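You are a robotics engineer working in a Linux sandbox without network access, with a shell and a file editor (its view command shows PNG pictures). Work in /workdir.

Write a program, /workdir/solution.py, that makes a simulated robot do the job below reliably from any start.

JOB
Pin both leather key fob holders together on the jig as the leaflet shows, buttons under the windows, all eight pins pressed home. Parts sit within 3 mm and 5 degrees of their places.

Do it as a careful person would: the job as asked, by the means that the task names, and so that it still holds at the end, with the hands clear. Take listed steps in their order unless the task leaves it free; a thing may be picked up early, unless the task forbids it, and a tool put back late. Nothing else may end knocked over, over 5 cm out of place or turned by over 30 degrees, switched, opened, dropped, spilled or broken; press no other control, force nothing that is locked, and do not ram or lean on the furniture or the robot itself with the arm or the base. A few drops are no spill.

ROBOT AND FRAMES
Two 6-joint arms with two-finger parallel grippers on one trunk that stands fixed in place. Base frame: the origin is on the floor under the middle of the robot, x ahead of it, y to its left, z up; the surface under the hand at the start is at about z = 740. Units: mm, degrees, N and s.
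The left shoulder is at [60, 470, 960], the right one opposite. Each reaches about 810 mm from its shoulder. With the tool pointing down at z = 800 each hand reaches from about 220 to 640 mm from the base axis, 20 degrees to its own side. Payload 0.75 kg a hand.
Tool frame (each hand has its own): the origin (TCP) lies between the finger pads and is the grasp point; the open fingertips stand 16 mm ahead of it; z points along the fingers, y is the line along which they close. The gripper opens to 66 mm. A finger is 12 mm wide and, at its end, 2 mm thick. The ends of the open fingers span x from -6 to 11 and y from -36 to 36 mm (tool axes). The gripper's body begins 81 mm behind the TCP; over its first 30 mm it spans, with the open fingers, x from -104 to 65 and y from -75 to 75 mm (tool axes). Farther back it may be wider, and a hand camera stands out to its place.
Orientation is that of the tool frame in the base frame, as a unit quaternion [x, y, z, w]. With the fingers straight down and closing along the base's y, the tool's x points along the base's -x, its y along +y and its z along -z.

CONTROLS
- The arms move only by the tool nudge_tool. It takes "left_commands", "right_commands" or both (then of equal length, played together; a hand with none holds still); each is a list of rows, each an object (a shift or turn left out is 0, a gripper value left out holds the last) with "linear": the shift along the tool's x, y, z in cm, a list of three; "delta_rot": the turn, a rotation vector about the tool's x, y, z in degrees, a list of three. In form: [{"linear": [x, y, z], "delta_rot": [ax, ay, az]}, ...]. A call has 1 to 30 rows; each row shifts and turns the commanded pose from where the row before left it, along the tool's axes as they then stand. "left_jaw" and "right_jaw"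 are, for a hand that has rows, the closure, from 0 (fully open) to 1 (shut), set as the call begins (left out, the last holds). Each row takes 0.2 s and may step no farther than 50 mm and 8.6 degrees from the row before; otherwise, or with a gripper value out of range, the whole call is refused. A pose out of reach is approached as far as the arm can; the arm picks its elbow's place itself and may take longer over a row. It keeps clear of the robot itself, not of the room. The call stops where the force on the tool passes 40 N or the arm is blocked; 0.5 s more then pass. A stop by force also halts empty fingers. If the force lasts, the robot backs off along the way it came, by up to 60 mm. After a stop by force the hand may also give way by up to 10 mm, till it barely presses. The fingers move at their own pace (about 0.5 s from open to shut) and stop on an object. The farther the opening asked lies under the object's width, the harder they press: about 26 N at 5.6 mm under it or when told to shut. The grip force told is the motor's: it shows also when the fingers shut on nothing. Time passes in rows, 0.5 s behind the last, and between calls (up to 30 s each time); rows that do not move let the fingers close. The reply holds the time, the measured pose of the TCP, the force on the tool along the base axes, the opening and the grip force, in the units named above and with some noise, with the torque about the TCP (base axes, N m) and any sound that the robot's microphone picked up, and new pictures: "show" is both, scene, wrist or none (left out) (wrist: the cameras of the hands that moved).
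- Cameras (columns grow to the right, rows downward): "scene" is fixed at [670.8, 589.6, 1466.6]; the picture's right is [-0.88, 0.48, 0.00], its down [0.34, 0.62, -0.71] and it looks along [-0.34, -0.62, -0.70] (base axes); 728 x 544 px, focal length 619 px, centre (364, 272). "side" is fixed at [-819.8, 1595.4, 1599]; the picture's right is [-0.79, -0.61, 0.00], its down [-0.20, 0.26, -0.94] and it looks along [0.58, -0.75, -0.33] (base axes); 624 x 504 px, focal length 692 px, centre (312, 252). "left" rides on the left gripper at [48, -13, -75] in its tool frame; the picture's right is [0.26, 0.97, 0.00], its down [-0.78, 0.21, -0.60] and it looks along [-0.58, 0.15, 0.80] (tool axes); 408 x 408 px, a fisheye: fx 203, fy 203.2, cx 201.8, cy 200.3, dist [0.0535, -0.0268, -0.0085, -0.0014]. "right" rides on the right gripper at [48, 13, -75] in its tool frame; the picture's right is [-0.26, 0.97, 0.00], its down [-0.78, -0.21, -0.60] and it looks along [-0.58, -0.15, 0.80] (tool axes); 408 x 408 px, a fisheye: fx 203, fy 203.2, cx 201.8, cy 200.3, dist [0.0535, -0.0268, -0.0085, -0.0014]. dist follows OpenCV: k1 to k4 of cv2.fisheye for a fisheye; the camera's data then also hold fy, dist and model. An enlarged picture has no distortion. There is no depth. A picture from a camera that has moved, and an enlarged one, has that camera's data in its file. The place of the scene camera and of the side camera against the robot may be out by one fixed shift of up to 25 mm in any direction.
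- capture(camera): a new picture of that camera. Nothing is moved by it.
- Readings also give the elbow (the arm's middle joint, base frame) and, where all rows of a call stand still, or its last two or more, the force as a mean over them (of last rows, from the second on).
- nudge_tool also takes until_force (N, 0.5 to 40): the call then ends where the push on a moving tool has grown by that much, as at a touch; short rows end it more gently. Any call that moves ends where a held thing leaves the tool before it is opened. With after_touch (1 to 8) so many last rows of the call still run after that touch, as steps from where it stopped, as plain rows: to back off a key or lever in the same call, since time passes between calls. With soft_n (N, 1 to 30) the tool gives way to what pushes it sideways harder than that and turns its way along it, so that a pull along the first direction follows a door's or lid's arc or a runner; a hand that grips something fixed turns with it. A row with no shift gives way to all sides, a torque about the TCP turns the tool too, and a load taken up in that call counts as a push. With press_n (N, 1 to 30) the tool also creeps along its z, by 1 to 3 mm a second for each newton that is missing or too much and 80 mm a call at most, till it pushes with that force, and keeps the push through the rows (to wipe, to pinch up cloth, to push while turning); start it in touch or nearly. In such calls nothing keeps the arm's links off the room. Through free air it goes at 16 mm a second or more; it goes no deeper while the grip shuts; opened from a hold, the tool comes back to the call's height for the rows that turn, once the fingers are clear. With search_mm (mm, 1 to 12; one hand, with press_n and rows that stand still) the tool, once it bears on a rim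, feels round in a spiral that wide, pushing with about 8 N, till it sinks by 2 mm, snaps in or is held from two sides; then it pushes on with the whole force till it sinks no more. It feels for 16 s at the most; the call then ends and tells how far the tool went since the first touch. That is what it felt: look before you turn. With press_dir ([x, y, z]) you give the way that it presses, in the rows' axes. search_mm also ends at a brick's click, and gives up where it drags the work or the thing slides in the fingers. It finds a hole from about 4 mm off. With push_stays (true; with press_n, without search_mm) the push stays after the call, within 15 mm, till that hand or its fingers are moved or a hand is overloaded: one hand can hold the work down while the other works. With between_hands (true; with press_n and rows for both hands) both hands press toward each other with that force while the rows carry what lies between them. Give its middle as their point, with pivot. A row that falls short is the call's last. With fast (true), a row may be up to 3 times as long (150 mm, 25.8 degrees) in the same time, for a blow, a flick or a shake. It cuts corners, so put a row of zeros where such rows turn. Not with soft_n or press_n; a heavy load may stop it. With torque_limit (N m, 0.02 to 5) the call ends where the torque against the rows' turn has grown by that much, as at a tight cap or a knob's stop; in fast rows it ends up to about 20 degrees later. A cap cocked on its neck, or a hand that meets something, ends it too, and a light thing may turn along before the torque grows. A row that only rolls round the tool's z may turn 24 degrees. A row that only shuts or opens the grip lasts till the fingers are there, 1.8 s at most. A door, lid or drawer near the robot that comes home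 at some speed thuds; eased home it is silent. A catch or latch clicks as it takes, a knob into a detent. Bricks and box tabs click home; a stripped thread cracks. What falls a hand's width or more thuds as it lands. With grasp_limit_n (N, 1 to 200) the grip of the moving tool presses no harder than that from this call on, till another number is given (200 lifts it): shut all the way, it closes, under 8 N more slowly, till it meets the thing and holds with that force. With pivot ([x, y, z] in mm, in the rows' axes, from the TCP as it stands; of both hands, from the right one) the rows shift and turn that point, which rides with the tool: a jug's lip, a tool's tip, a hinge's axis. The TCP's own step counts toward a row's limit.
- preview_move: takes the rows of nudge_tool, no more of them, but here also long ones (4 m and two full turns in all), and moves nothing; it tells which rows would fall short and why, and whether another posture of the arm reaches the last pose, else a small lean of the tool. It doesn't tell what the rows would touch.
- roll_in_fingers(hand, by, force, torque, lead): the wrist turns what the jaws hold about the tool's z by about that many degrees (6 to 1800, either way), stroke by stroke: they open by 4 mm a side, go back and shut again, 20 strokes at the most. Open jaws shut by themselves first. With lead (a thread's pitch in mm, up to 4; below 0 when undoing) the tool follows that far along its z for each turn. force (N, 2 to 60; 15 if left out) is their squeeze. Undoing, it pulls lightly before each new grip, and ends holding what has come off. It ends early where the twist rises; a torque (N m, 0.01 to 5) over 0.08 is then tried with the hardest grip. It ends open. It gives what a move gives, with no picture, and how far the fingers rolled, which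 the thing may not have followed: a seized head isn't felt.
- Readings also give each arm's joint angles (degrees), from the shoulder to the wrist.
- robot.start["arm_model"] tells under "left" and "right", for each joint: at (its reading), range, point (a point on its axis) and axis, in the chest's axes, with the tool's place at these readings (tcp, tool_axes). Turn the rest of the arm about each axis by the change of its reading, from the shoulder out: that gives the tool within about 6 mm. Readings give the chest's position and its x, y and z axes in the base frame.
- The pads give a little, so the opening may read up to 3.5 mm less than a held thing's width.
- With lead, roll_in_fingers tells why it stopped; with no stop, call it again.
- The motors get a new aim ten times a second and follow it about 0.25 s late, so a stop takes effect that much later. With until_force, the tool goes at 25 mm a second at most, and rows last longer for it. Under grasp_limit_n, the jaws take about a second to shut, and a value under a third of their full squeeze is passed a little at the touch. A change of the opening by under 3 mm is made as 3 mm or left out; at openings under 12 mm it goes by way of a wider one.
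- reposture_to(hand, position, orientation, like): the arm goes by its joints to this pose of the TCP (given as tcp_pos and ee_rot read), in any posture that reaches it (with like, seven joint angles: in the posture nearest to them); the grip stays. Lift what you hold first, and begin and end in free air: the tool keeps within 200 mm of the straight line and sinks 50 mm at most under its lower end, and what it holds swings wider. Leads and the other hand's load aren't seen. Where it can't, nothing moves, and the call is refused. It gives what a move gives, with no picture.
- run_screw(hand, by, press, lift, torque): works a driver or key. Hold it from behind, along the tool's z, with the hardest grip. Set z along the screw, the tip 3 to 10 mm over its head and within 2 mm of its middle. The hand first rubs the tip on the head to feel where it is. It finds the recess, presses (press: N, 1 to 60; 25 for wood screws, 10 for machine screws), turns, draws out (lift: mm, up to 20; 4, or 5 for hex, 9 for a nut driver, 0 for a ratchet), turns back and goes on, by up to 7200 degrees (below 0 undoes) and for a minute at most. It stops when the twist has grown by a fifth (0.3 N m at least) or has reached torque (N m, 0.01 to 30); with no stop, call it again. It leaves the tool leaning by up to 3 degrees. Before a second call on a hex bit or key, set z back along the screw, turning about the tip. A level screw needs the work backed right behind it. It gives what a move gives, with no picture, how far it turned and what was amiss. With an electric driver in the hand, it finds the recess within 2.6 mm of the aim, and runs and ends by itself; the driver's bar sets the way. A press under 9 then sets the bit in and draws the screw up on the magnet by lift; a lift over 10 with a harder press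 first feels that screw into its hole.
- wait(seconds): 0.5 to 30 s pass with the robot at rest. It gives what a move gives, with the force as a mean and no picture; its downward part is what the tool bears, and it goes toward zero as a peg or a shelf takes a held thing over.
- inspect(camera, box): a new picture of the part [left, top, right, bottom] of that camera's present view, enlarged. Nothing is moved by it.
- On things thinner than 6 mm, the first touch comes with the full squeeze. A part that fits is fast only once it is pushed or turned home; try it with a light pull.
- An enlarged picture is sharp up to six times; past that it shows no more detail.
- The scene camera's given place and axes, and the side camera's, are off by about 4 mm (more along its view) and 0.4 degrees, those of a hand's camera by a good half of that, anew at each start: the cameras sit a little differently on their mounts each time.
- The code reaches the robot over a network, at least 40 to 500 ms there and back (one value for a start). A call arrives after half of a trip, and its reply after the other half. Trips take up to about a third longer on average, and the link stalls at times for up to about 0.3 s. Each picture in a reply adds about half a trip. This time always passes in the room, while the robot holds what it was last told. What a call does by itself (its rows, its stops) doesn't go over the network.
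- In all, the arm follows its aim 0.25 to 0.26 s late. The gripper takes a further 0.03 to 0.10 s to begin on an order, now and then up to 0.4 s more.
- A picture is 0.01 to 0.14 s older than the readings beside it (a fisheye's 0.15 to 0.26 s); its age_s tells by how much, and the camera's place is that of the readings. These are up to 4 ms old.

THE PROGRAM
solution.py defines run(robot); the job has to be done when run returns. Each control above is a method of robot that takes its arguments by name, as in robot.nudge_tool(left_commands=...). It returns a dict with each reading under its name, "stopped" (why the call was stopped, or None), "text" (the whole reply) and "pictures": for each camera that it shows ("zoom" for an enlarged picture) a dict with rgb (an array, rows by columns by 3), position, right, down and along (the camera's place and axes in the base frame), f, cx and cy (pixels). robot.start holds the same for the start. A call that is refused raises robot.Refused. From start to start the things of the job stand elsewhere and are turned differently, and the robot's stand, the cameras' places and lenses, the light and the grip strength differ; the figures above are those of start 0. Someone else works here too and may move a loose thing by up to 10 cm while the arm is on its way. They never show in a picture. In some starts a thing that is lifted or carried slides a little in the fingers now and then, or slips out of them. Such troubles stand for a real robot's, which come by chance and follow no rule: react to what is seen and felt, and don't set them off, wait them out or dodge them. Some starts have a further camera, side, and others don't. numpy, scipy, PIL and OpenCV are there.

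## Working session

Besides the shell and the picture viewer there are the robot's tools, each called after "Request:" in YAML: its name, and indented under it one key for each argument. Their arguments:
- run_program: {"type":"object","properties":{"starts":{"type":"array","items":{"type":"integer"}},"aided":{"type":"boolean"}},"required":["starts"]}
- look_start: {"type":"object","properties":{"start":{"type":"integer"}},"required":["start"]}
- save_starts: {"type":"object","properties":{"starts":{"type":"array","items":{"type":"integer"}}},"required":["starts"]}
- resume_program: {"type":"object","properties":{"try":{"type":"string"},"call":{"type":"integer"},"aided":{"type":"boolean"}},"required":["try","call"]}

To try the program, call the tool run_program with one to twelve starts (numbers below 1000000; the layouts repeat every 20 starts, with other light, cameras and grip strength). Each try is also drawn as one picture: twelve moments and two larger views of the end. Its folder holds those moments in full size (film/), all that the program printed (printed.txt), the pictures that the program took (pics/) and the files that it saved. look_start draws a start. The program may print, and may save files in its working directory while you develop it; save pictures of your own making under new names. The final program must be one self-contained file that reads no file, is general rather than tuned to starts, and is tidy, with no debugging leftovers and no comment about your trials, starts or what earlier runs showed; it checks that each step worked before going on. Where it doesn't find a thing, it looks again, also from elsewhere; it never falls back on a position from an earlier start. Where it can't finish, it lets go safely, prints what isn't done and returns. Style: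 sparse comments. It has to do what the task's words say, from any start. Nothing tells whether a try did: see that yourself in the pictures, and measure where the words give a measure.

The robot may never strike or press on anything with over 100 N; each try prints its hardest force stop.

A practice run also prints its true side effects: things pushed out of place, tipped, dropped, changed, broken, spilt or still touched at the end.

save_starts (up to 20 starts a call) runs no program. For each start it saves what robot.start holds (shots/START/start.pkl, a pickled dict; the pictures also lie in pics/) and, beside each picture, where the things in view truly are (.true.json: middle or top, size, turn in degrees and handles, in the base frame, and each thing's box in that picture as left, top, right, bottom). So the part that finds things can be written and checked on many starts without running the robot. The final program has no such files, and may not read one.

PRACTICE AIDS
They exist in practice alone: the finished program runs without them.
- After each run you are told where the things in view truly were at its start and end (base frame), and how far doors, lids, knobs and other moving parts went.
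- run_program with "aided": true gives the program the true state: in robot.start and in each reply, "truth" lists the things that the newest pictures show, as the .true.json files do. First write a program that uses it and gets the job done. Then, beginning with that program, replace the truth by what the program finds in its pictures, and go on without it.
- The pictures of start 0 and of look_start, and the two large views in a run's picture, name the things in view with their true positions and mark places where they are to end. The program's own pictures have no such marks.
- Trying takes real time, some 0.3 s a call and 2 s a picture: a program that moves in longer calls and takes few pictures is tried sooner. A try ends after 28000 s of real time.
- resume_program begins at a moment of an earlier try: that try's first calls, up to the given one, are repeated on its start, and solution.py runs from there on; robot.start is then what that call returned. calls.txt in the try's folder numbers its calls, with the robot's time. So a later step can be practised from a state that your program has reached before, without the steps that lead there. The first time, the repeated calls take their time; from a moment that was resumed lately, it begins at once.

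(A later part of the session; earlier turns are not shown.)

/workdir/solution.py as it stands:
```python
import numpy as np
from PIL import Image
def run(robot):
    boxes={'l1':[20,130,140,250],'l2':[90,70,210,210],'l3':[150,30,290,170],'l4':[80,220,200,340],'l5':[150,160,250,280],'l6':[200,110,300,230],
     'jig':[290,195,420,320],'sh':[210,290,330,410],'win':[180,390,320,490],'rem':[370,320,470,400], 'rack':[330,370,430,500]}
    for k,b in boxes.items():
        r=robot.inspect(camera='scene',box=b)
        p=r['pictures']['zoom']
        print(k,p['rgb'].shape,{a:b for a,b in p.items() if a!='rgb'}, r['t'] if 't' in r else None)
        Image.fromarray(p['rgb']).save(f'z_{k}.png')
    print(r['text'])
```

View /tmp/m8.png

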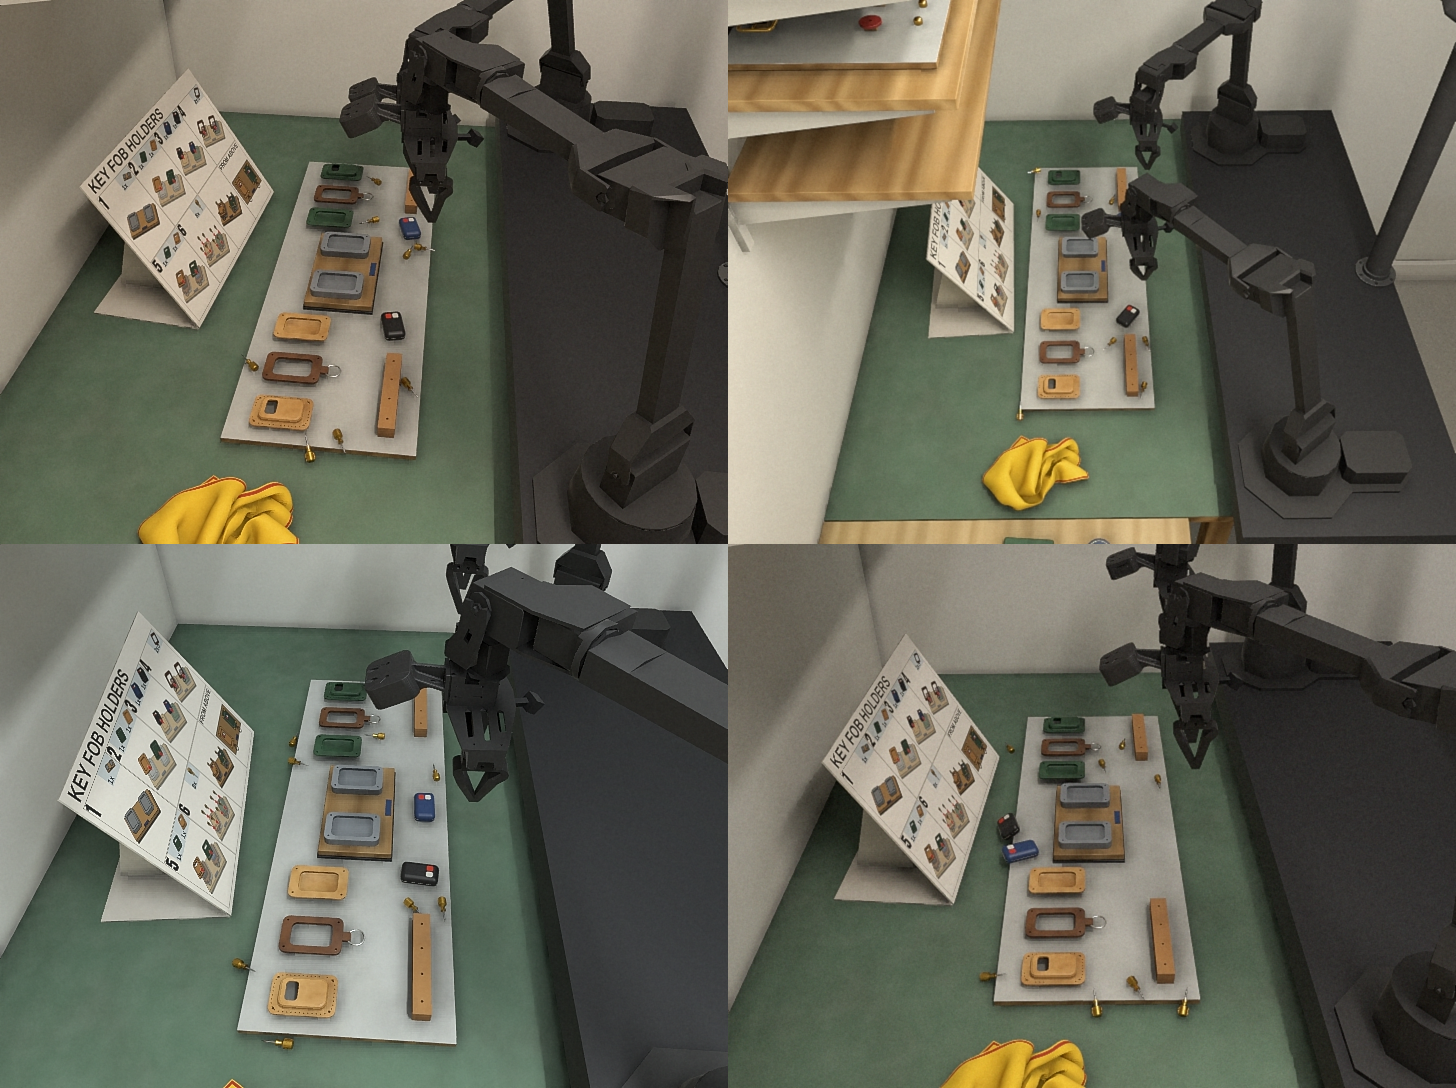

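View /tmp/m16.png

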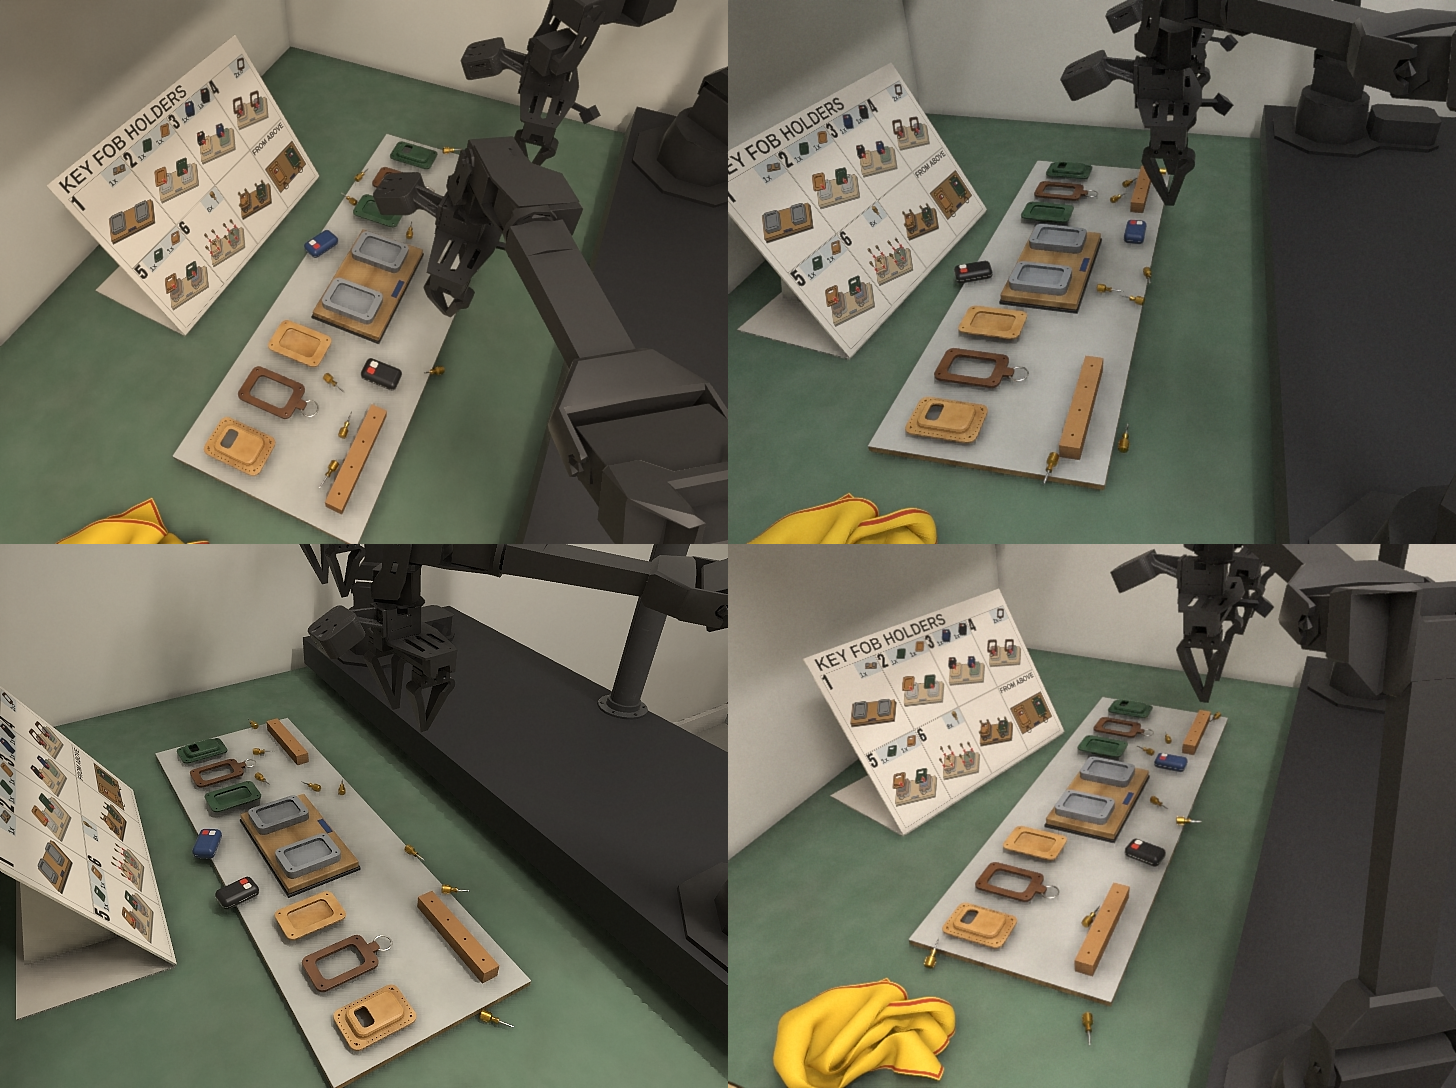

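```bash
mkdir -p /workdir/dev && cd /workdir && cat > dev/base.py <<'EOF'
import numpy as np, pickle, math
from scipy.spatial.transform import Rotation as Rot
np.set_printoptions(precision=2,suppress=True,linewidth=200)
LOG=[]
def log(tag,r,**kw):
    d={k:v for k,v in r.items() if k!='text'}; d['tag']=tag; d.update(kw); d['text']=r.get('text'); LOG.append(d); return r
def dump(): pickle.dump(LOG,open('log.pkl','wb'))
def T(R,p):
    M=np.eye(4); M[:3,:3]=R; M[:3,3]=p; return M
def read(r,s): return T(Rot.from_quat(r[s+'_ee_rot']).as_matrix(),r[s+'_tcp_pos'])
def toolR(az,tilt,roll=0):
    return (Rot.from_euler('z',az,degrees=True)*Rot.from_euler('y',180-tilt,degrees=True)*Rot.from_euler('z',roll,degrees=True)).as_matrix()
def rows(A,B,step=25,ang=7,n=None):
    rv=Rot.from_matrix(A[:3,:3].T@B[:3,:3]).as_rotvec()
    if n is None: n=max(1,math.ceil(np.linalg.norm(B[:3,3]-A[:3,3])/step),math.ceil(np.degrees(np.linalg.norm(rv))/ang))
    out=[];R=A[:3,:3].copy(); d=(B[:3,3]-A[:3,3])/n
    for i in range(n):
        out.append({'linear':list(map(float,R.T@d/10)),'delta_rot':list(map(float,np.degrees(rv/n)))})
        R=R@Rot.from_rotvec(rv/n).as_matrix()
    return out
def err(A,B):
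    return B[:3,3]-A[:3,3], np.degrees(Rot.from_matrix(B[:3,:3]@A[:3,:3].T).as_rotvec())
class A:
    def __init__(s,robot,side):
        s.r=robot;s.s=side;s.cmd=read(robot.start,side)
    def go(s,B,tag='',hold=0,step=25,n=None,**kw):
        rs=rows(s.cmd,B,step=step,n=n)+[{}]*hold
        for i in range(0,len(rs),30):
            r=s.r.nudge_tool(**{s.s+'_commands':rs[i:i+30]},**kw)
        s.cmd=B.copy(); s.last=r
        log(tag,r,cmd=B.copy(),side=s.s)
        e=err(B,read(r,s.s))
        print(tag,r['t'],'cmd',B[:3,3],'err',e[0],e[1],'F',r[s.s+'_ft_force'],'gap',r[s.s+'_finger_gap'],r['stopped'])
        return r
    def by(s,d,**kw):
        B=s.cmd.copy();B[:3,3]+=d; return s.go(B,**kw)
EOF
cat dev/base.py > solution.py; cat >> solution.py <<'EOF'
def run(robot):
    L=A(robot,'left')
    r=L.go(L.cmd,'still',hold=2); print(r['text'])
    L.go(T(toolR(0,20),[480,208,860]),'move')
    L.by([0,0,0],tag='still',hold=5)
    L.by([0,0,0],tag='still',hold=5)
    for ax in range(3):
        for sg in (1,-1):
            for i in range(6):
                d=np.zeros(3);d[ax]=sg*1.5
                L.by(d,tag=f'step{ax}{sg}')
    r=L.go(T(toolR(0,20),[480,208,820]),'move',show='both'); print(r['text'])
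    r=log('z',robot.inspect(camera='left',box=[100,100,300,300])); print(r['text'])
    r=log('z',robot.inspect(camera='left',box=[0,0,408,408])); print(r['text'])
    r=log('z',robot.inspect(camera='left',box=[250,150,330,230])); print(r['text'])
    r=L.by([0,0,0],tag='close',hold=3,left_jaw=1.0,show='wrist')
    r=log('z',robot.inspect(camera='left',box=[130,130,270,270])); print(r['text'])
    r=robot.reposture_to(hand='left',position=[440,208,850],orientation=list(Rot.from_matrix(toolR(-30,30)).as_quat())); print(r['text'])
    r=robot.preview_move(left_commands=[{'linear':[0,0,40]}]); print(r)
    dump()
EOF
```

```text
(no output)
```

Request:
run_program:
  starts: [0]
  aided: true

```text
start 0: the program ran to its end; ended at 41 s after 48 calls; force stops 0; side effects: none; picture: runs/003_start0/film.png
truly, at the start (base frame, mm): plain shell middle [505.0, 120.0, 763.0], turned 0.0 degrees; car remote middle [557.0, -73.0, 761.0], turned 94.0 degrees; ring welt middle [489.0, 208.0, 761.0], turned 0.0 degrees; window shell middle [505.0, 296.0, 765.0], turned 0.0 degrees; plain shell middle [505.0, -190.0, 763.0], turned 0.0 degrees; car remote middle [363.0, -210.0, 761.0], turned -68.0 degrees; ring welt middle [489.0, -278.0, 761.0], turned 0.0 degrees; window shell middle [505.0, -366.0, 765.0], turned 0.0 degrees; stitching pin middle [293.0, -10.0, 746.0], turned 180.0 degrees; stitching pin middle [301.0, 251.0, 751.0], turned -159.0 degrees; stitching pin middle [580.0, 147.0, 758.0], turned 2.0 degrees; stitching pin middle [297.0, 12.0, 746.0], turned -163.0 degrees; stitching pin middle [541.0, 2.0, 758.0], turned 38.0 degrees; stitching pin middle [369.0, -86.0, 758.0], turned -91.0 degrees; stitching pin middle [605.0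, -350.0, 746.0], turned 79.0 degrees; stitching pin middle [287.0, -338.0, 746.0], turned 180.0 degrees
truly, at the end (base frame, mm): plain shell middle [505.0, 120.0, 763.0], turned 0.0 degrees; car remote middle [557.0, -73.0, 761.0], turned 94.0 degrees; ring welt middle [489.0, 208.0, 761.0], turned 0.0 degrees; window shell middle [505.0, 296.0, 765.0], turned 0.0 degrees; plain shell middle [505.0, -190.0, 763.0], turned 0.0 degrees; car remote middle [363.0, -210.0, 761.0], turned -68.0 degrees; ring welt middle [489.0, -278.0, 761.0], turned 0.0 degrees; window shell middle [505.0, -366.0, 765.0], turned 0.0 degrees; stitching pin middle [293.0, -10.0, 746.0], turned 180.0 degrees; stitching pin middle [301.0, 251.0, 751.0], turned -159.0 degrees; stitching pin middle [580.0, 147.0, 758.0], turned 2.0 degrees; stitching pin middle [297.0, 12.0, 746.0], turned -163.0 degrees; stitching pin middle [541.0, 2.0, 758.0], turned 38.0 degrees; stitching pin middle [369.0, -86.0, 758.0], turned -91.0 degrees; stitching pin middle [605.0, -350.0, 746.0], turned 79.0 degrees; stitching pin middle [287.0, -338.0, 746.0], turned 180.0 degrees
reaches the last pose from here)', 'left hand would fall short': 'row 1 (row 1: joint 2 at its end (1 is at the shoulder); short by 125.0 mm and 0.0 degrees; no clear posture reaches the last pose from here)', 'truth': [{'name': 'plain shell', 'centre': [505.0, 120.0, 763.0], 'size': [88.0, 58.0, 9.0], 'yaw': 0.0, 'tilt': 0, 'foot_top_z': [759.0, 767.0]}, {'name': 'car remote', 'centre': [557.0, -73.0, 761.0], 'size': [58.0, 35.0, 19.0], 'yaw': 94.0, 'tilt': 0, 'foot_top_z': [752.0, 771.0]}, {'name': 'ring welt', 'centre': [489.0, 208.0, 761.0], 'size': [121.0, 58.0, 5.0], 'yaw': 0.0, 'tilt': 0, 'foot_top_z': [759.0, 764.0]}, {'name':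 'window shell', 'centre': [505.0, 296.0, 765.0], 'size': [88.0, 58.0, 12.0], 'yaw': 0.0, 'tilt': 0, 'foot_top_z': [759.0, 771.0]}, {'name': 'plain shell', 'centre': [505.0, -190.0, 763.0], 'size': [88.0, 58.0, 9.0], 'yaw': 0.0, 'tilt': 0, 'foot_top_z': [759.0, 767.0]}, {'name': 'car remote', 'centre': [363.0, -210.0, 761.0], 'size': [58.0, 35.0, 19.0], 'yaw': -68.0, 'tilt': 0, 'foot_top_z': [752.0, 771.0]}, {'name': 'ring welt', 'centre': [489.0, -278.0, 761.0], 'size': [121.0, 58.0, 5.0], 'yaw': 0.0, 'tilt': 0, 'foot_top_z': [759.0, 764.0]}, {'name': 'window shell', 'centre': [505.0, -366.0, 765.0], 'size': [88.0, 58.0, 12.0], 'yaw': 0.0, 'tilt': 0, 'foot_top_z': [759.0, 771.0]}, {'name': 'stitching pin', 'centre': [293.0, -10.0, 746.0], 'size': [12.0, 12.0, 41.0], 'yaw': 180.0, 'tilt': 90, 'foot_top_z': [738.0, 753.0]}, {'name': 'stitching pin', 'centre': [301.0, 251.0, 751.0], 'size': [12.0, 12.0, 41.0], 'yaw': -159.0, 'tilt': 106, 'foot_top_z': [738.0, 765.0]}, {'name': 'stitching pin', 'centre': [580.0, 147.0, 758.0], 'size': [12.0, 12.0, 41.0], 'yaw': 2.0, 'tilt': 90, 'foot_top_z': [750.0, 765.0]}, {'name': 'stitching pin', 'centre': [297.0, 12.0, 746.0], 'size': [12.0, 12.0, 41.0], 'yaw': -163.0, 'tilt': 90, 'foot_top_z': [738.0, 753.0]}, {'name': 'stitching pin', 'centre': [541.0, 2.0, 758.0], 'size': [12.0, 12.0, 41.0], 'yaw': 38.0, 'tilt': 90, 'foot_top_z': [750.0, 765.0]}, {'name': 'stitching pin', 'centre': [369.0, -86.0, 758.0], 'size': [12.0, 12.0, 41.0], 'yaw': -91.0, 'tilt': 90, 'foot_top_z': [750.0, 765.0]}, {'name': 'stitching pin', 'centre': [605.0, -350.0, 746.0], 'size': [12.0, 12.0, 41.0], 'yaw': 79.0, 'tilt': 90, 'foot_top_z': [740.0, 752.0]}, {'name': 'stitching pin', 'centre': [287.0, -338.0, 746.0], 'size': [12.0, 12.0, 41.0], 'yaw': 180.0, 'tilt':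 90, 'foot_top_z': [737.0, 754.0]}], 'pictures': {}}
```

```bash
cd /workdir; d=$(ls -d runs/* | tail -1); cut -c1-400 $d/printed.txt | grep -v '^right_\|^chest'; ls $d/pics
```

```text
still 1.2 cmd [ 327.8  130.4 1026.3] err [0. 0. 0.] [0. 0. 0.] F [-0.5, 0.4, -0.4] gap 66.0 None
t: 1.2
left_tcp_pos: [327.8, 130.4, 1026.3]
left_ee_rot: [0.002, 1.0, 0.006, -0.006]
left_ft_force: [-0.5, 0.4, -0.4]
left_mean force: [-0.31, 0.39, -0.37]
left_torque: [-0.08, -0.05, 0.02]
left_finger_gap: 66.0
left_gripper_force: 0.1
left_joint angles: [51.7, 15.2, 0.0, 76.4, 0.1, 89.5, 51.5]
left_elbow: [144.1, 362.9, 1234.0]
left joints allow a turn about the tool's z of: [220.0, -120.0]
move 3.8 cmd [480. 208. 860.] err [-0.8 -2.9  6.1] [-0.58 -0.15  0.01] F [1.2, -1.3, 1.3] gap 66.0 None
still 5.6 cmd [480. 208. 860.] err [-0.9 -2.4  4.3] [-0.45 -0.04 -0.08] F [-0.1, 0.6, 1.8] gap 66.0 None
still 7.3 cmd [480. 208. 860.] err [-1.  -2.3  4. ] [-0.45 -0.04 -0.08] F [-1.0, 0.4, 1.4] gap 66.0 None
step01 8.2 cmd [481.5 208.  860. ] err [-2.7 -2.3  2.6] [-0.32  0.08 -0.17] F [-0.8, 0.9, 1.3] gap 66.0 None
step01 8.9 cmd [483. 208. 860.] err [-3.3 -0.6  0.8] [-0.23  0.3  -0.04] F [-2.7, 1.9, -0.2] gap 66.0 None
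step01 9.8 cmd [484.5 208.  860. ] err [-3.6  0.1  0.3] [-0.11  0.3  -0.02] F [-2.8, 2.7, 0.5] gap 66.0 None
step01 10.6 cmd [486. 208. 860.] err [-3.5 -1.3  0.7] [-0.34  0.19 -0.06] F [-3.8, 2.1, 0.1] gap 66.0 None
step01 11.4 cmd [487.5 208.  860. ] err [-3.2 -1.8  1.3] [-0.34  0.08 -0.06] F [-3.9, 2.1, -0.1] gap 66.0 None
step01 12.2 cmd [489. 208. 860.] err [-2.5 -0.9  1.2] [-0.32  0.08 -0.17] F [-3.8, 3.1, 0.3] gap 66.0 None
step0-1 13.0 cmd [487.5 208.  860. ] err [-1.1 -0.7  1.1] [-0.23  0.19 -0.04] F [-1.4, 0.9, 0.8] gap 66.0 None
step0-1 13.8 cmd [486. 208. 860.] err [ 0.2 -0.7  1.1] [-0.23  0.19 -0.04] F [-0.2, -0.2, -1.0] gap 66.0 None
step0-1 14.6 cmd [484.5 208.  860. ] err [ 1.5 -1.1  0.8] [-0.25  0.19  0.07] F [1.8, -1.4, 0.6] gap 66.0 None
step0-1 15.4 cmd [483. 208. 860.] err [ 1.6 -0.2 -0.8] [-0.15  0.42  0.21] F [2.8, -2.1, -0.6] gap 66.0 None
step0-1 16.2 cmd [481.5 208.  860. ] err [ 0.9  1.  -2.9] [0.09 0.66 0.13] F [3.2, -1.7, 0.2] gap 66.0 None
step0-1 17.1 cmd [480. 208. 860.] err [ 0.7  0.4 -3.8] [0.09 0.77 0.13] F [3.3, -2.1, -0.9] gap 66.0 None
step11 17.9 cmd [480.  209.5 860. ] err [-0.4 -0.4 -5.6] [0.23 0.89 0.04] F [3.5, -1.8, -0.4] gap 66.0 None
step11 18.7 cmd [480. 211. 860.] err [-0.6 -1.8 -5.7] [0.23 0.89 0.04] F [4.5, -3.0, -1.4] gap 66.0 None
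step11 19.5 cmd [480.  212.5 860. ] err [-1.3 -2.7 -6.5] [0.23 0.89 0.04] F [3.6, -3.5, -1.0] gap 66.0 None
step11 20.3 cmd [480. 214. 860.] err [-0.8 -2.7 -7.1] [0.23 0.89 0.04] F [4.0, -3.7, -1.1] gap 66.0 None
step11 21.1 cmd [480.  215.5 860. ] err [-1.1 -2.5 -7.8] [0.34 1.   0.06] F [3.8, -2.9, -1.3] gap 66.0 None
step11 21.9 cmd [480. 217. 860.] err [-0.7 -2.7 -7.5] [ 0.25  1.   -0.07] F [3.3, -2.9, -1.2] gap 66.0 None
step1-1 22.7 cmd [480.  215.5 860. ] err [-0.8 -1.1 -7.5] [ 0.25  1.   -0.07] F [3.0, -2.3, -0.5] gap 66.0 None
step1-1 23.5 cmd [480. 214. 860.] err [-0.8  0.5 -7.4] [0.23 0.89 0.04] F [2.6, -1.7, -2.5] gap 66.0 None
step1-1 24.4 cmd [480.  212.5 860. ] err [-1.3  0.9 -7.3] [ 0.13  0.89 -0.09] F [0.2, 0.1, -1.5] gap 66.0 None
step1-1 25.1 cmd [480. 211. 860.] err [-2.5  0.8 -6.9] [ 0.25  1.   -0.07] F [-0.7, 0.3, -1.7] gap 66.0 None
step1-1 26.0 cmd [480.  209.5 860. ] err [-2.   1.2 -5.8] [0.11 0.77 0.02] F [-1.8, 1.4, -0.9] gap 66.0 None
step1-1 26.8 cmd [480. 208. 860.] err [-1.5  1.2 -4.3] [-0.02  0.66  0.11] F [-0.7, 2.3, -1.1] gap 66.0 None
step21 27.6 cmd [480.  208.  861.5] err [-2.2  0.8 -5.6] [0.23 0.77 0.04] F [-0.7, 2.0, -2.1] gap 66.0 None
step21 28.4 cmd [480. 208. 863.] err [-2.2  1.  -6.8] [0.23 0.89 0.04] F [-2.2, 1.4, -0.6] gap 66.0 None
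step21 29.2 cmd [480.  208.  864.5] err [-2.6  1.4 -8.4] [0.32 1.   0.17] F [-1.3, 0.9, -1.9] gap 66.0 None
step21 30.0 cmd [480. 208. 866.] err [-2.8  1.6 -9.7] [0.43 1.11 0.19] F [0.0, 0.4, -1.9] gap 66.0 None
step21 30.8 cmd [480.  208.  867.5] err [ -2.7   1.5 -10.3] [0.43 1.24 0.19] F [-0.3, -0.3, -2.7] gap 66.0 None
step21 31.6 cmd [480. 208. 869.] err [ -3.    1.7 -11.6] [0.54 1.36 0.21] F [0.3, 0.4, -3.1] gap 66.0 None
step2-1 32.4 cmd [480.  208.  867.5] err [-2.8  1.6 -9.8] [0.54 1.24 0.21] F [0.2, -1.0, -1.3] gap 66.0 None
step2-1 33.2 cmd [480. 208. 866.] err [-2.7  1.5 -8. ] [0.43 1.24 0.19] F [1.7, -0.4, -1.6] gap 66.0 None
step2-1 34.0 cmd [480.  208.  864.5] err [-2.3  1.1 -6.2] [0.32 1.11 0.17] F [1.1, -1.3, -1.4] gap 66.0 None
step2-1 34.8 cmd [480. 208. 863.] err [-2.1  0.7 -4.5] [0.34 1.   0.06] F [-0.3, -0.6, -0.7] gap 66.0 None
step2-1 35.6 cmd [480.  208.  861.5] err [-1.4  0.2 -2.6] [0.21 0.77 0.15] F [-0.5, 0.9, -1.3] gap 66.0 None
step2-1 36.4 cmd [480. 208. 860.] err [-0.8 -0.3 -0.6] [0.   0.55 0.  ] F [0.4, -0.3, 1.4] gap 66.0 None
move 37.4 cmd [480. 208. 820.] err [ 2.3 -2.2  7.4] [-0.6  -0.17  0.13] F [1.5, 0.2, 0.7] gap 66.0 None
t: 37.4
left_tcp_pos: [482.3, 205.8, 827.4]
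left_ee_rot: [-0.002, 0.984, -0.005, 0.175]
left_ft_force: [1.5, 0.2, 0.7]
left_torque: [0.05, 0.06, 0.05]
left_finger_gap: 66.0
left_gripper_force: 0.1
left_joint angles: [36.6, 29.3, 0.0, 97.0, -18.6, 38.5, 49.8]
left_elbow: [220.0, 351.0, 1191.9]
left joints allow a turn about the tool's z of: [220.0, -120.0]
1.74 times; it has an f, cx and cy of its own
0.47 times; it has an f, cx and cy of its own
4.10 times; it has an f, cx and cy of its own
close 39.8 cmd [480. 208. 820.] err [ 1.5 -2.   5.7] [-0.51 -0.15  0.26] F [0.8, -0.5, 1.4] gap 0.0 None
2.71 times; it has an f, cx and cy of its own
t: 41.2
left_tcp_pos: [436.9, 209.4, 837.3]
left_ee_rot: [0.253, 0.936, -0.063, 0.234]
left_ft_force: [4.8, -2.2, -1.6]
left_torque: [0.08, 0.09, 0.0]
left_finger_gap: 0.0
left_gripper_force: 19.3
left_joint angles: [35.9, 18.6, 0.0, 116.3, -9.2, 17.3, 13.7]
left_elbow: [183.1, 381.0, 1225.1]
{'stopped': None, 'text': 'left hand would fall short: row 1 (row 1: joint 2 at its end (1 is at the shoulder); short by 125.0 mm and 0.0 degrees; no clear posture reaches the last pose from here)', 'left hand would fall short': 'row 1 (row 1: joint 2 at its end (1 is at the shoulder); short by 125.0 mm and 0.0 degrees; no clear posture reaches the last pose from here)', 'truth': [{'name': 'plain 
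000_left.json
000_left.png
000_right.json
000_right.png
000_scene.json
000_scene.png
000_side.json
000_side.png
047_left.json
047_left.png
047_scene.json
047_scene.png
048_zoom.json
048_zoom.png
049_zoom.json
049_zoom.png
050_zoom.json
050_zoom.png
051_left.json
051_left.png
052_zoom.json
052_zoom.png
```

```bash
cd /workdir; cat > dev/mont.py <<'EOF'
import sys
from PIL import Image
def mont(files,out,cols=3,size=None):
    ims=[Image.open(f).convert('RGB') if isinstance(f,str) else Image.fromarray(f) for f in files]
    if size: ims=[i.resize((int(i.width*size/max(i.size)),int(i.height*size/max(i.size))),Image.LANCZOS) for i in ims]
    w=max(i.width for i in ims);h=max(i.height for i in ims)
    M=Image.new('RGB',(w*min(cols,len(ims)),h*((len(ims)+cols-1)//cols)))
    for j,i in enumerate(ims): M.paste(i,((j%cols)*w,(j//cols)*h))
    M.save(out)
if __name__=='__main__':
    mont(sys.argv[3:],'/tmp/a.png',int(sys.argv[1]),int(sys.argv[2]) or None)
EOF
d=runs/003_start0/pics; python3 dev/mont.py 3 0 $d/047_left.png $d/048_zoom.png $d/049_zoom.png $d/050_zoom.png $d/051_left.png $d/052_zoom.png; for f in 047_left 048_zoom 049_zoom 050_zoom 052_zoom; do cat $d/$f.json; echo; done; file $d/048_zoom.png
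```

```text
{"position": [411.8, 192.1, 881.5], "right": [-0.2428, 0.9651, -0.0979], "down": [0.5216, 0.215, 0.8257], "along": [0.8179, 0.1494, -0.5556], "f": 203.0, "cx": 201.8, "cy": 200.3, "fy": 203.2, "dist": [0.0535, -0.0268, -0.0085, -0.0014], "model": "fisheye", "age_s": 0.223}
{"position": [411.9, 192.1, 881.4], "right": [-0.2423, 0.9652, -0.0984], "down": [0.5211, 0.215, 0.8259], "along": [0.8184, 0.1488, -0.5551], "f": 353.1, "cx": 208.1, "cy": 204.5, "age_s": 0.234}
{"position": [411.9, 192.1, 881.3], "right": [-0.2422, 0.9652, -0.0983], "down": [0.5212, 0.2149, 0.8259], "along": [0.8183, 0.1488, -0.5551], "f": 95.1, "cx": 203.8, "cy": 203.8, "age_s": 0.208}
{"position": [411.9, 192.1, 881.3], "right": [-0.2422, 0.9653, -0.0983], "down": [0.5212, 0.2149, 0.8259], "along": [0.8183, 0.1488, -0.5552], "f": 831.4, "cx": -201.1, "cy": 253.6, "age_s": 0.216}
{"position": [410.7, 192.6, 879.8], "right": [-0.2444, 0.9649, -0.096], "down": [0.5221, 0.2143, 0.8255], "along": [0.8171, 0.1516, -0.5561], "f": 550.5, "cx": 209.4, "cy": 204.6, "age_s": 0.212}bash: file: command not found
```

View /tmp/a.png

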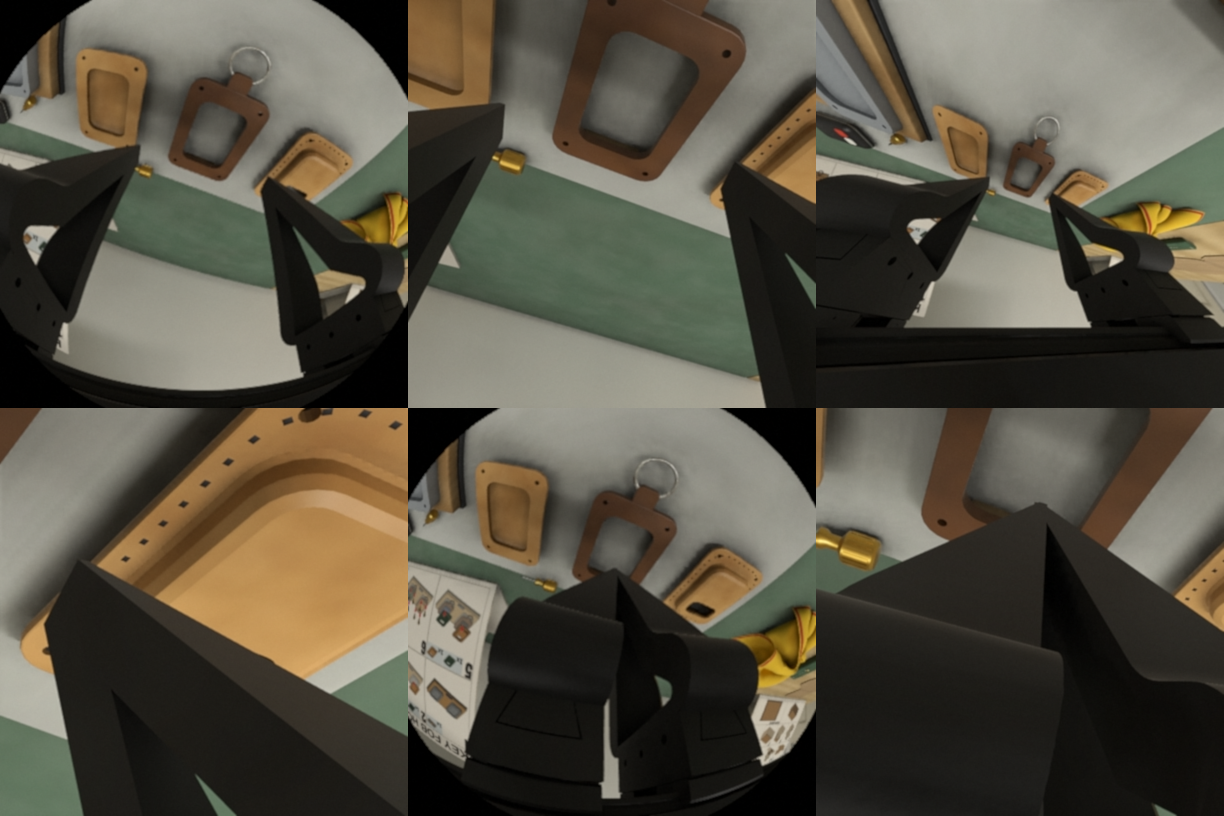

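```bash
cd /workdir && cat > dev/kin.py <<'EOF'
class Kin:
    """Joint angles (deg, six of them) <-> tool pose."""
    def __init__(s, start, side):
        m=start['arm_model'][side]
        P=np.array(m['point'])+np.array(start['chest position'])*[0,0,1]
        s.sh=np.array([P[1][0],P[1][1],960.0]); s.sg=1.0 if m['axis'][0][2]>0 else -1.0
        s.L1=np.linalg.norm(P[3]-P[1]); s.L2=np.linalg.norm(P[5]-P[3]); s.L3=np.linalg.norm(np.array(m['tcp'])-np.array(m['point'][5]))
        s.off=math.degrees(math.atan2(np.hypot(*(P[3]-P[1])[:2]),(P[3]-P[1])[2]))-m['at'][1]
        s.lim=np.array(m['range'])[[0,1,3,4,5,6]]
    def fk(s,q):
        Rz=lambda a:Rot.from_euler('z',a,degrees=True).as_matrix(); Ry=lambda a:Rot.from_euler('y',a,degrees=True).as_matrix()
        B=Rz(s.sg*q[0]); el=s.sh+B@Ry(q[1]+s.off)[:,2]*s.L1
        F=B@Ry(q[1]+q[2]); w=el+F[:,2]*s.L2
        R=F@Rz(s.sg*q[3])@Ry(q[4])@Rz(s.sg*q[5])
        return T(R,w+R[:,2]*s.L3)
    def ik(s,M,like=None):
        Rz=lambda a:Rot.from_euler('z',a,degrees=True).as_matrix(); Ry=lambda a:Rot.from_euler('y',a,degrees=True).as_matrix()
        w=M[:3,3]-M[:3,2]*s.L3-s.sh; d=np.linalg.norm(w)
        if d>s.L1+s.L2: return None
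        az=math.degrees(math.atan2(w[1],w[0])); a=math.degrees(math.atan2(np.hypot(w[0],w[1]),w[2]))
        a1=a-math.degrees(math.acos((s.L1**2+d*d-s.L2**2)/(2*s.L1*d))); a2=a+math.degrees(math.acos((s.L2**2+d*d-s.L1**2)/(2*s.L2*d)))
        W=(Rz(az)@Ry(a2)).T@M[:3,:3]
        q5=math.degrees(math.acos(np.clip(W[2,2],-1,1))); q4=math.degrees(math.atan2(W[1,2],W[0,2])); q6=math.degrees(math.atan2(W[2,1],-W[2,0]))
        wr=lambda a:(a+180)%360-180
        c=[np.array([s.sg*az,a1-s.off,a2-a1+s.off,s.sg*wr(q4+k*180),q5*(1-2*k),s.sg*wr(q6+k*180)]) for k in (0,1)]
        if like is None: return c[0]
        return min(c,key=lambda q:np.abs(q-like).sum())
def joints(r,s): return np.array(r[s+'_joint angles'])[[0,1,3,4,5,6]]
EOF
cat dev/base.py dev/kin.py > /tmp/t.py; cat >> /tmp/t.py <<'EOF'
for i in (0,1,13):
  st=pickle.load(open(f'shots/{i}/start.pkl','rb'))
  for sd in ('left','right'):
    k=Kin(st,sd); print(k.L1,k.L2,k.L3,k.off, err(k.fk(joints(st,sd)),read(st,sd)), k.ik(read(st,sd))-joints(st,sd))
st=pickle.load(open(f'shots/0/start.pkl','rb'));k=Kin(st,'left')
for r in pickle.load(open('runs/003_start0/log.pkl','rb'))[::6]:
    if 'left_tcp_pos' in r: print(err(k.fk(joints(r,'left')),read(r,'left')), joints(r,'left')-k.ik(r['cmd']))
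EOF
python3 /tmp/t.py
cat dev/base.py dev/kin.py > solution.py; cat >> solution.py <<'EOF'
def run(robot):
    L=A(robot,'left'); k=Kin(robot.start,'left')
    M=T(toolR(-20,45),[490,60,880]); q0=k.ik(M)
    L.go(M,'move')
    for i in range(6):
        r=robot.wait(seconds=2); log('wait',r,cmd=M.copy())
    for j in range(6):
        amp=[1.5,1.5,1.5,4,3,4][j]
        seq=list(np.linspace(0,1,7)[1:])+[1,1,1]+list(np.linspace(1,-1,13)[1:])+[-1,-1,-1]+list(np.linspace(-1,0,7)[1:])+[0,0]
        for a in seq:
            q=q0.copy();q[j]+=a*amp
            L.go(k.fk(q),f'j{j}')
    for d in ([0,0,30],[0,0,-30],[30,0,0],[-30,0,0]):
        L.by(d,tag='big')
        for i in range(8):
            r=robot.wait(seconds=0.5 if i<5 else 5); log('wait',r,cmd=L.cmd.copy())
    dump()
    print('\n'*1500)
EOF
```

```text
305.86031125335643 299.9814994295482 199.72884118223885 11.224271646658302 (array([ 0.24, -0.25,  0.46]), array([-0.11, -0.07, -0.03])) [-0.01 -0.03 -0.05  0.01 -0.06 -0.04]
305.8847168460693 299.95476325606165 199.72083016050178 11.233075880323764 (array([-0.25,  0.21, -0.49]), array([-0.08, -0.03,  0.02])) [ 0.08  0.03  0.06 -0.07 -0.04  0.06]
305.8691223382968 300.01034982146865 199.73254617112354 11.228566414462009 (array([-0.07,  0.12,  0.01]), array([-0.01, -0.02,  0.07])) [ 0.   -0.04  0.07 -0.01 -0.04  0.07]
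305.80152059791976 299.98396623819747 199.8164157420506 11.22102244218096 (array([0.36, 0.73, 0.06]), array([ 0.  , -0.09,  0.05])) [ 0.07  0.1  -0.15 -0.06 -0.01  0.02]
305.8117231238855 300.03183164457727 199.78653608289022 11.231314571187491 (array([ 0.21, -0.02,  0.02]), array([-0.01, -0.12,  0.03])) [-0.02 -0.03  0.03  0.09 -0.08  0.01]
305.90725718753396 299.9741655543024 199.72228218203398 11.2236572819938 (array([ 0.21,  0.34, -0.34]), array([ 0.01, -0.11, -0.07])) [ 0.04  0.03  0.02 -0.07 -0.13  0.11]
(array([ 0.24, -0.25,  0.46]), array([-0.11, -0.07, -0.03])) [ 0.01  0.03  0.05 -0.01  0.06  0.04]
(array([0.22, 0.34, 0.18]), array([ 0.02, -0.05,  0.15])) [ 0.16 -0.43  0.63  0.45 -0.04 -0.24]
(array([-0.08,  0.4 , -0.69]), array([ 0.1 , -0.03,  0.07])) [-0.14  0.17 -0.67  0.75  0.36 -0.64]
(array([-0.21, -0.15, -0.32]), array([-0.  , -0.06,  0.06])) [ 0.19  1.07 -0.7   0.63  0.49 -0.3 ]
(array([-0.14, -0.4 , -0.35]), array([-0.08, -0.04, -0.07])) [-0.21  0.77 -0.    0.63 -0.01 -0.6 ]
(array([ 0.04, -0.19, -0.3 ]), array([-0.09, -0.1 ,  0.04])) [-0.09  0.79  0.18  0.48  0.11 -0.24]
(array([-0.25,  0.26, -0.21]), array([0.01, 0.03, 0.05])) [-0.09  0.69 -0.12  0.68  0.41 -0.44]
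```

Request:
run_program:
  starts: [0]

```text
start 0: the program ran to its end; ended at 268 s after 235 calls; force stops 0; side effects: none; picture: runs/004_start0/film.png
truly, at the start (base frame, mm): plain shell middle [505.0, 120.0, 763.0], turned 0.0 degrees; car remote middle [557.0, -73.0, 761.0], turned 94.0 degrees; ring welt middle [489.0, 208.0, 761.0], turned 0.0 degrees; window shell middle [505.0, 296.0, 765.0], turned 0.0 degrees; plain shell middle [505.0, -190.0, 763.0], turned 0.0 degrees; car remote middle [363.0, -210.0, 761.0], turned -68.0 degrees; ring welt middle [489.0, -278.0, 761.0], turned 0.0 degrees; window shell middle [505.0, -366.0, 765.0], turned 0.0 degrees; stitching pin middle [293.0, -10.0, 746.0], turned 180.0 degrees; stitching pin middle [301.0, 251.0, 751.0], turned -159.0 degrees; stitching pin middle [580.0, 147.0, 758.0], turned 2.0 degrees; stitching pin middle [297.0, 12.0, 746.0], turned -163.0 degrees; stitching pin middle [541.0, 2.0, 758.0], turned 38.0 degrees; stitching pin middle [369.0, -86.0, 758.0], turned -91.0 degrees; stitching pin middle [605.0, -350.0, 746.0], turned 79.0 degrees; stitching pin middle [287.0, -338.0, 746.0], turned 180.0 degrees
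truly, at the end (base frame, mm): plain shell middle [505.0, 120.0, 763.0], turned 0.0 degrees; car remote middle [557.0, -73.0, 761.0], turned 94.0 degrees; ring welt middle [489.0, 208.0, 761.0], turned 0.0 degrees; window shell middle [505.0, 296.0, 765.0], turned 0.0 degrees; plain shell middle [505.0, -190.0, 763.0], turned 0.0 degrees; car remote middle [363.0, -210.0, 761.0], turned -68.0 degrees; ring welt middle [489.0, -278.0, 761.0], turned 0.0 degrees; window shell middle [505.0, -366.0, 765.0], turned 0.0 degrees; stitching pin middle [293.0, -10.0, 746.0], turned 180.0 degrees; stitching pin middle [301.0, 251.0, 751.0], turned -159.0 degrees; stitching pin middle [580.0, 147.0, 758.0], turned 2.0 degrees; stitching pin middle [297.0, 12.0, 746.0], turned -163.0 degrees; stitching pin middle [541.0, 2.0, 758.0], turned 38.0 degrees; stitching pin middle [369.0, -86.0, 758.0], turned -91.0 degrees; stitching pin middle [605.0, -350.0, 746.0], turned 79.0 degrees; stitching pin middle [287.0, -338.0, 746.0], turned 180.0 degrees
0.1  0.4 -1.9] [ 0.44  0.29 -0.05] F [1.8, -0.3, 0.4] gap 66.0 None
j5 171.4 cmd [490.  60. 880.] err [ 0.2  0.5 -1.6] [0.25 0.17 0.1 ] F [-0.7, 0.9, 0.5] gap 66.0 None
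j5 172.2 cmd [490.  60. 880.] err [ 0.6 -0.1 -1.1] [-0.08  0.09  0.31] F [-0.5, -0.5, 0.4] gap 66.0 None
j5 173.2 cmd [490.  60. 880.] err [-0.  -0.1 -1.8] [0.24 0.32 0.  ] F [0.5, 0.6, 0.2] gap 66.0 None
j5 174.0 cmd [490.  60. 880.] err [ 0.4  0.  -1.4] [0.22 0.21 0.01] F [0.6, -0.9, 0.6] gap 66.0 None
j5 174.8 cmd [490.  60. 880.] err [ 0.4  0.  -1.5] [0.22 0.21 0.01] F [0.5, -0.2, -0.3] gap 66.0 None
big 175.8 cmd [490.  60. 910.] err [ -1.4   1.5 -17.3] [ 1.19  1.04 -0.15] F [-0.7, 0.2, -2.8] gap 66.0 None
big 199.0 cmd [490.  60. 880.] err [ 1.9 -0.7  6.1] [-0.37 -0.31  0.3 ] F [0.2, -0.1, 0.8] gap 66.0 None
big 222.4 cmd [520.  60. 880.] err [-0.7  2.4  0.7] [0.28 0.2  0.16] F [-2.7, 3.4, 1.1] gap 66.0 None
big 245.8 cmd [490.  60. 880.] err [ 0.9 -1.  -9.2] [ 0.58  0.78 -0.01] F [2.8, -3.4, -2.1] gap 66.0 None
```

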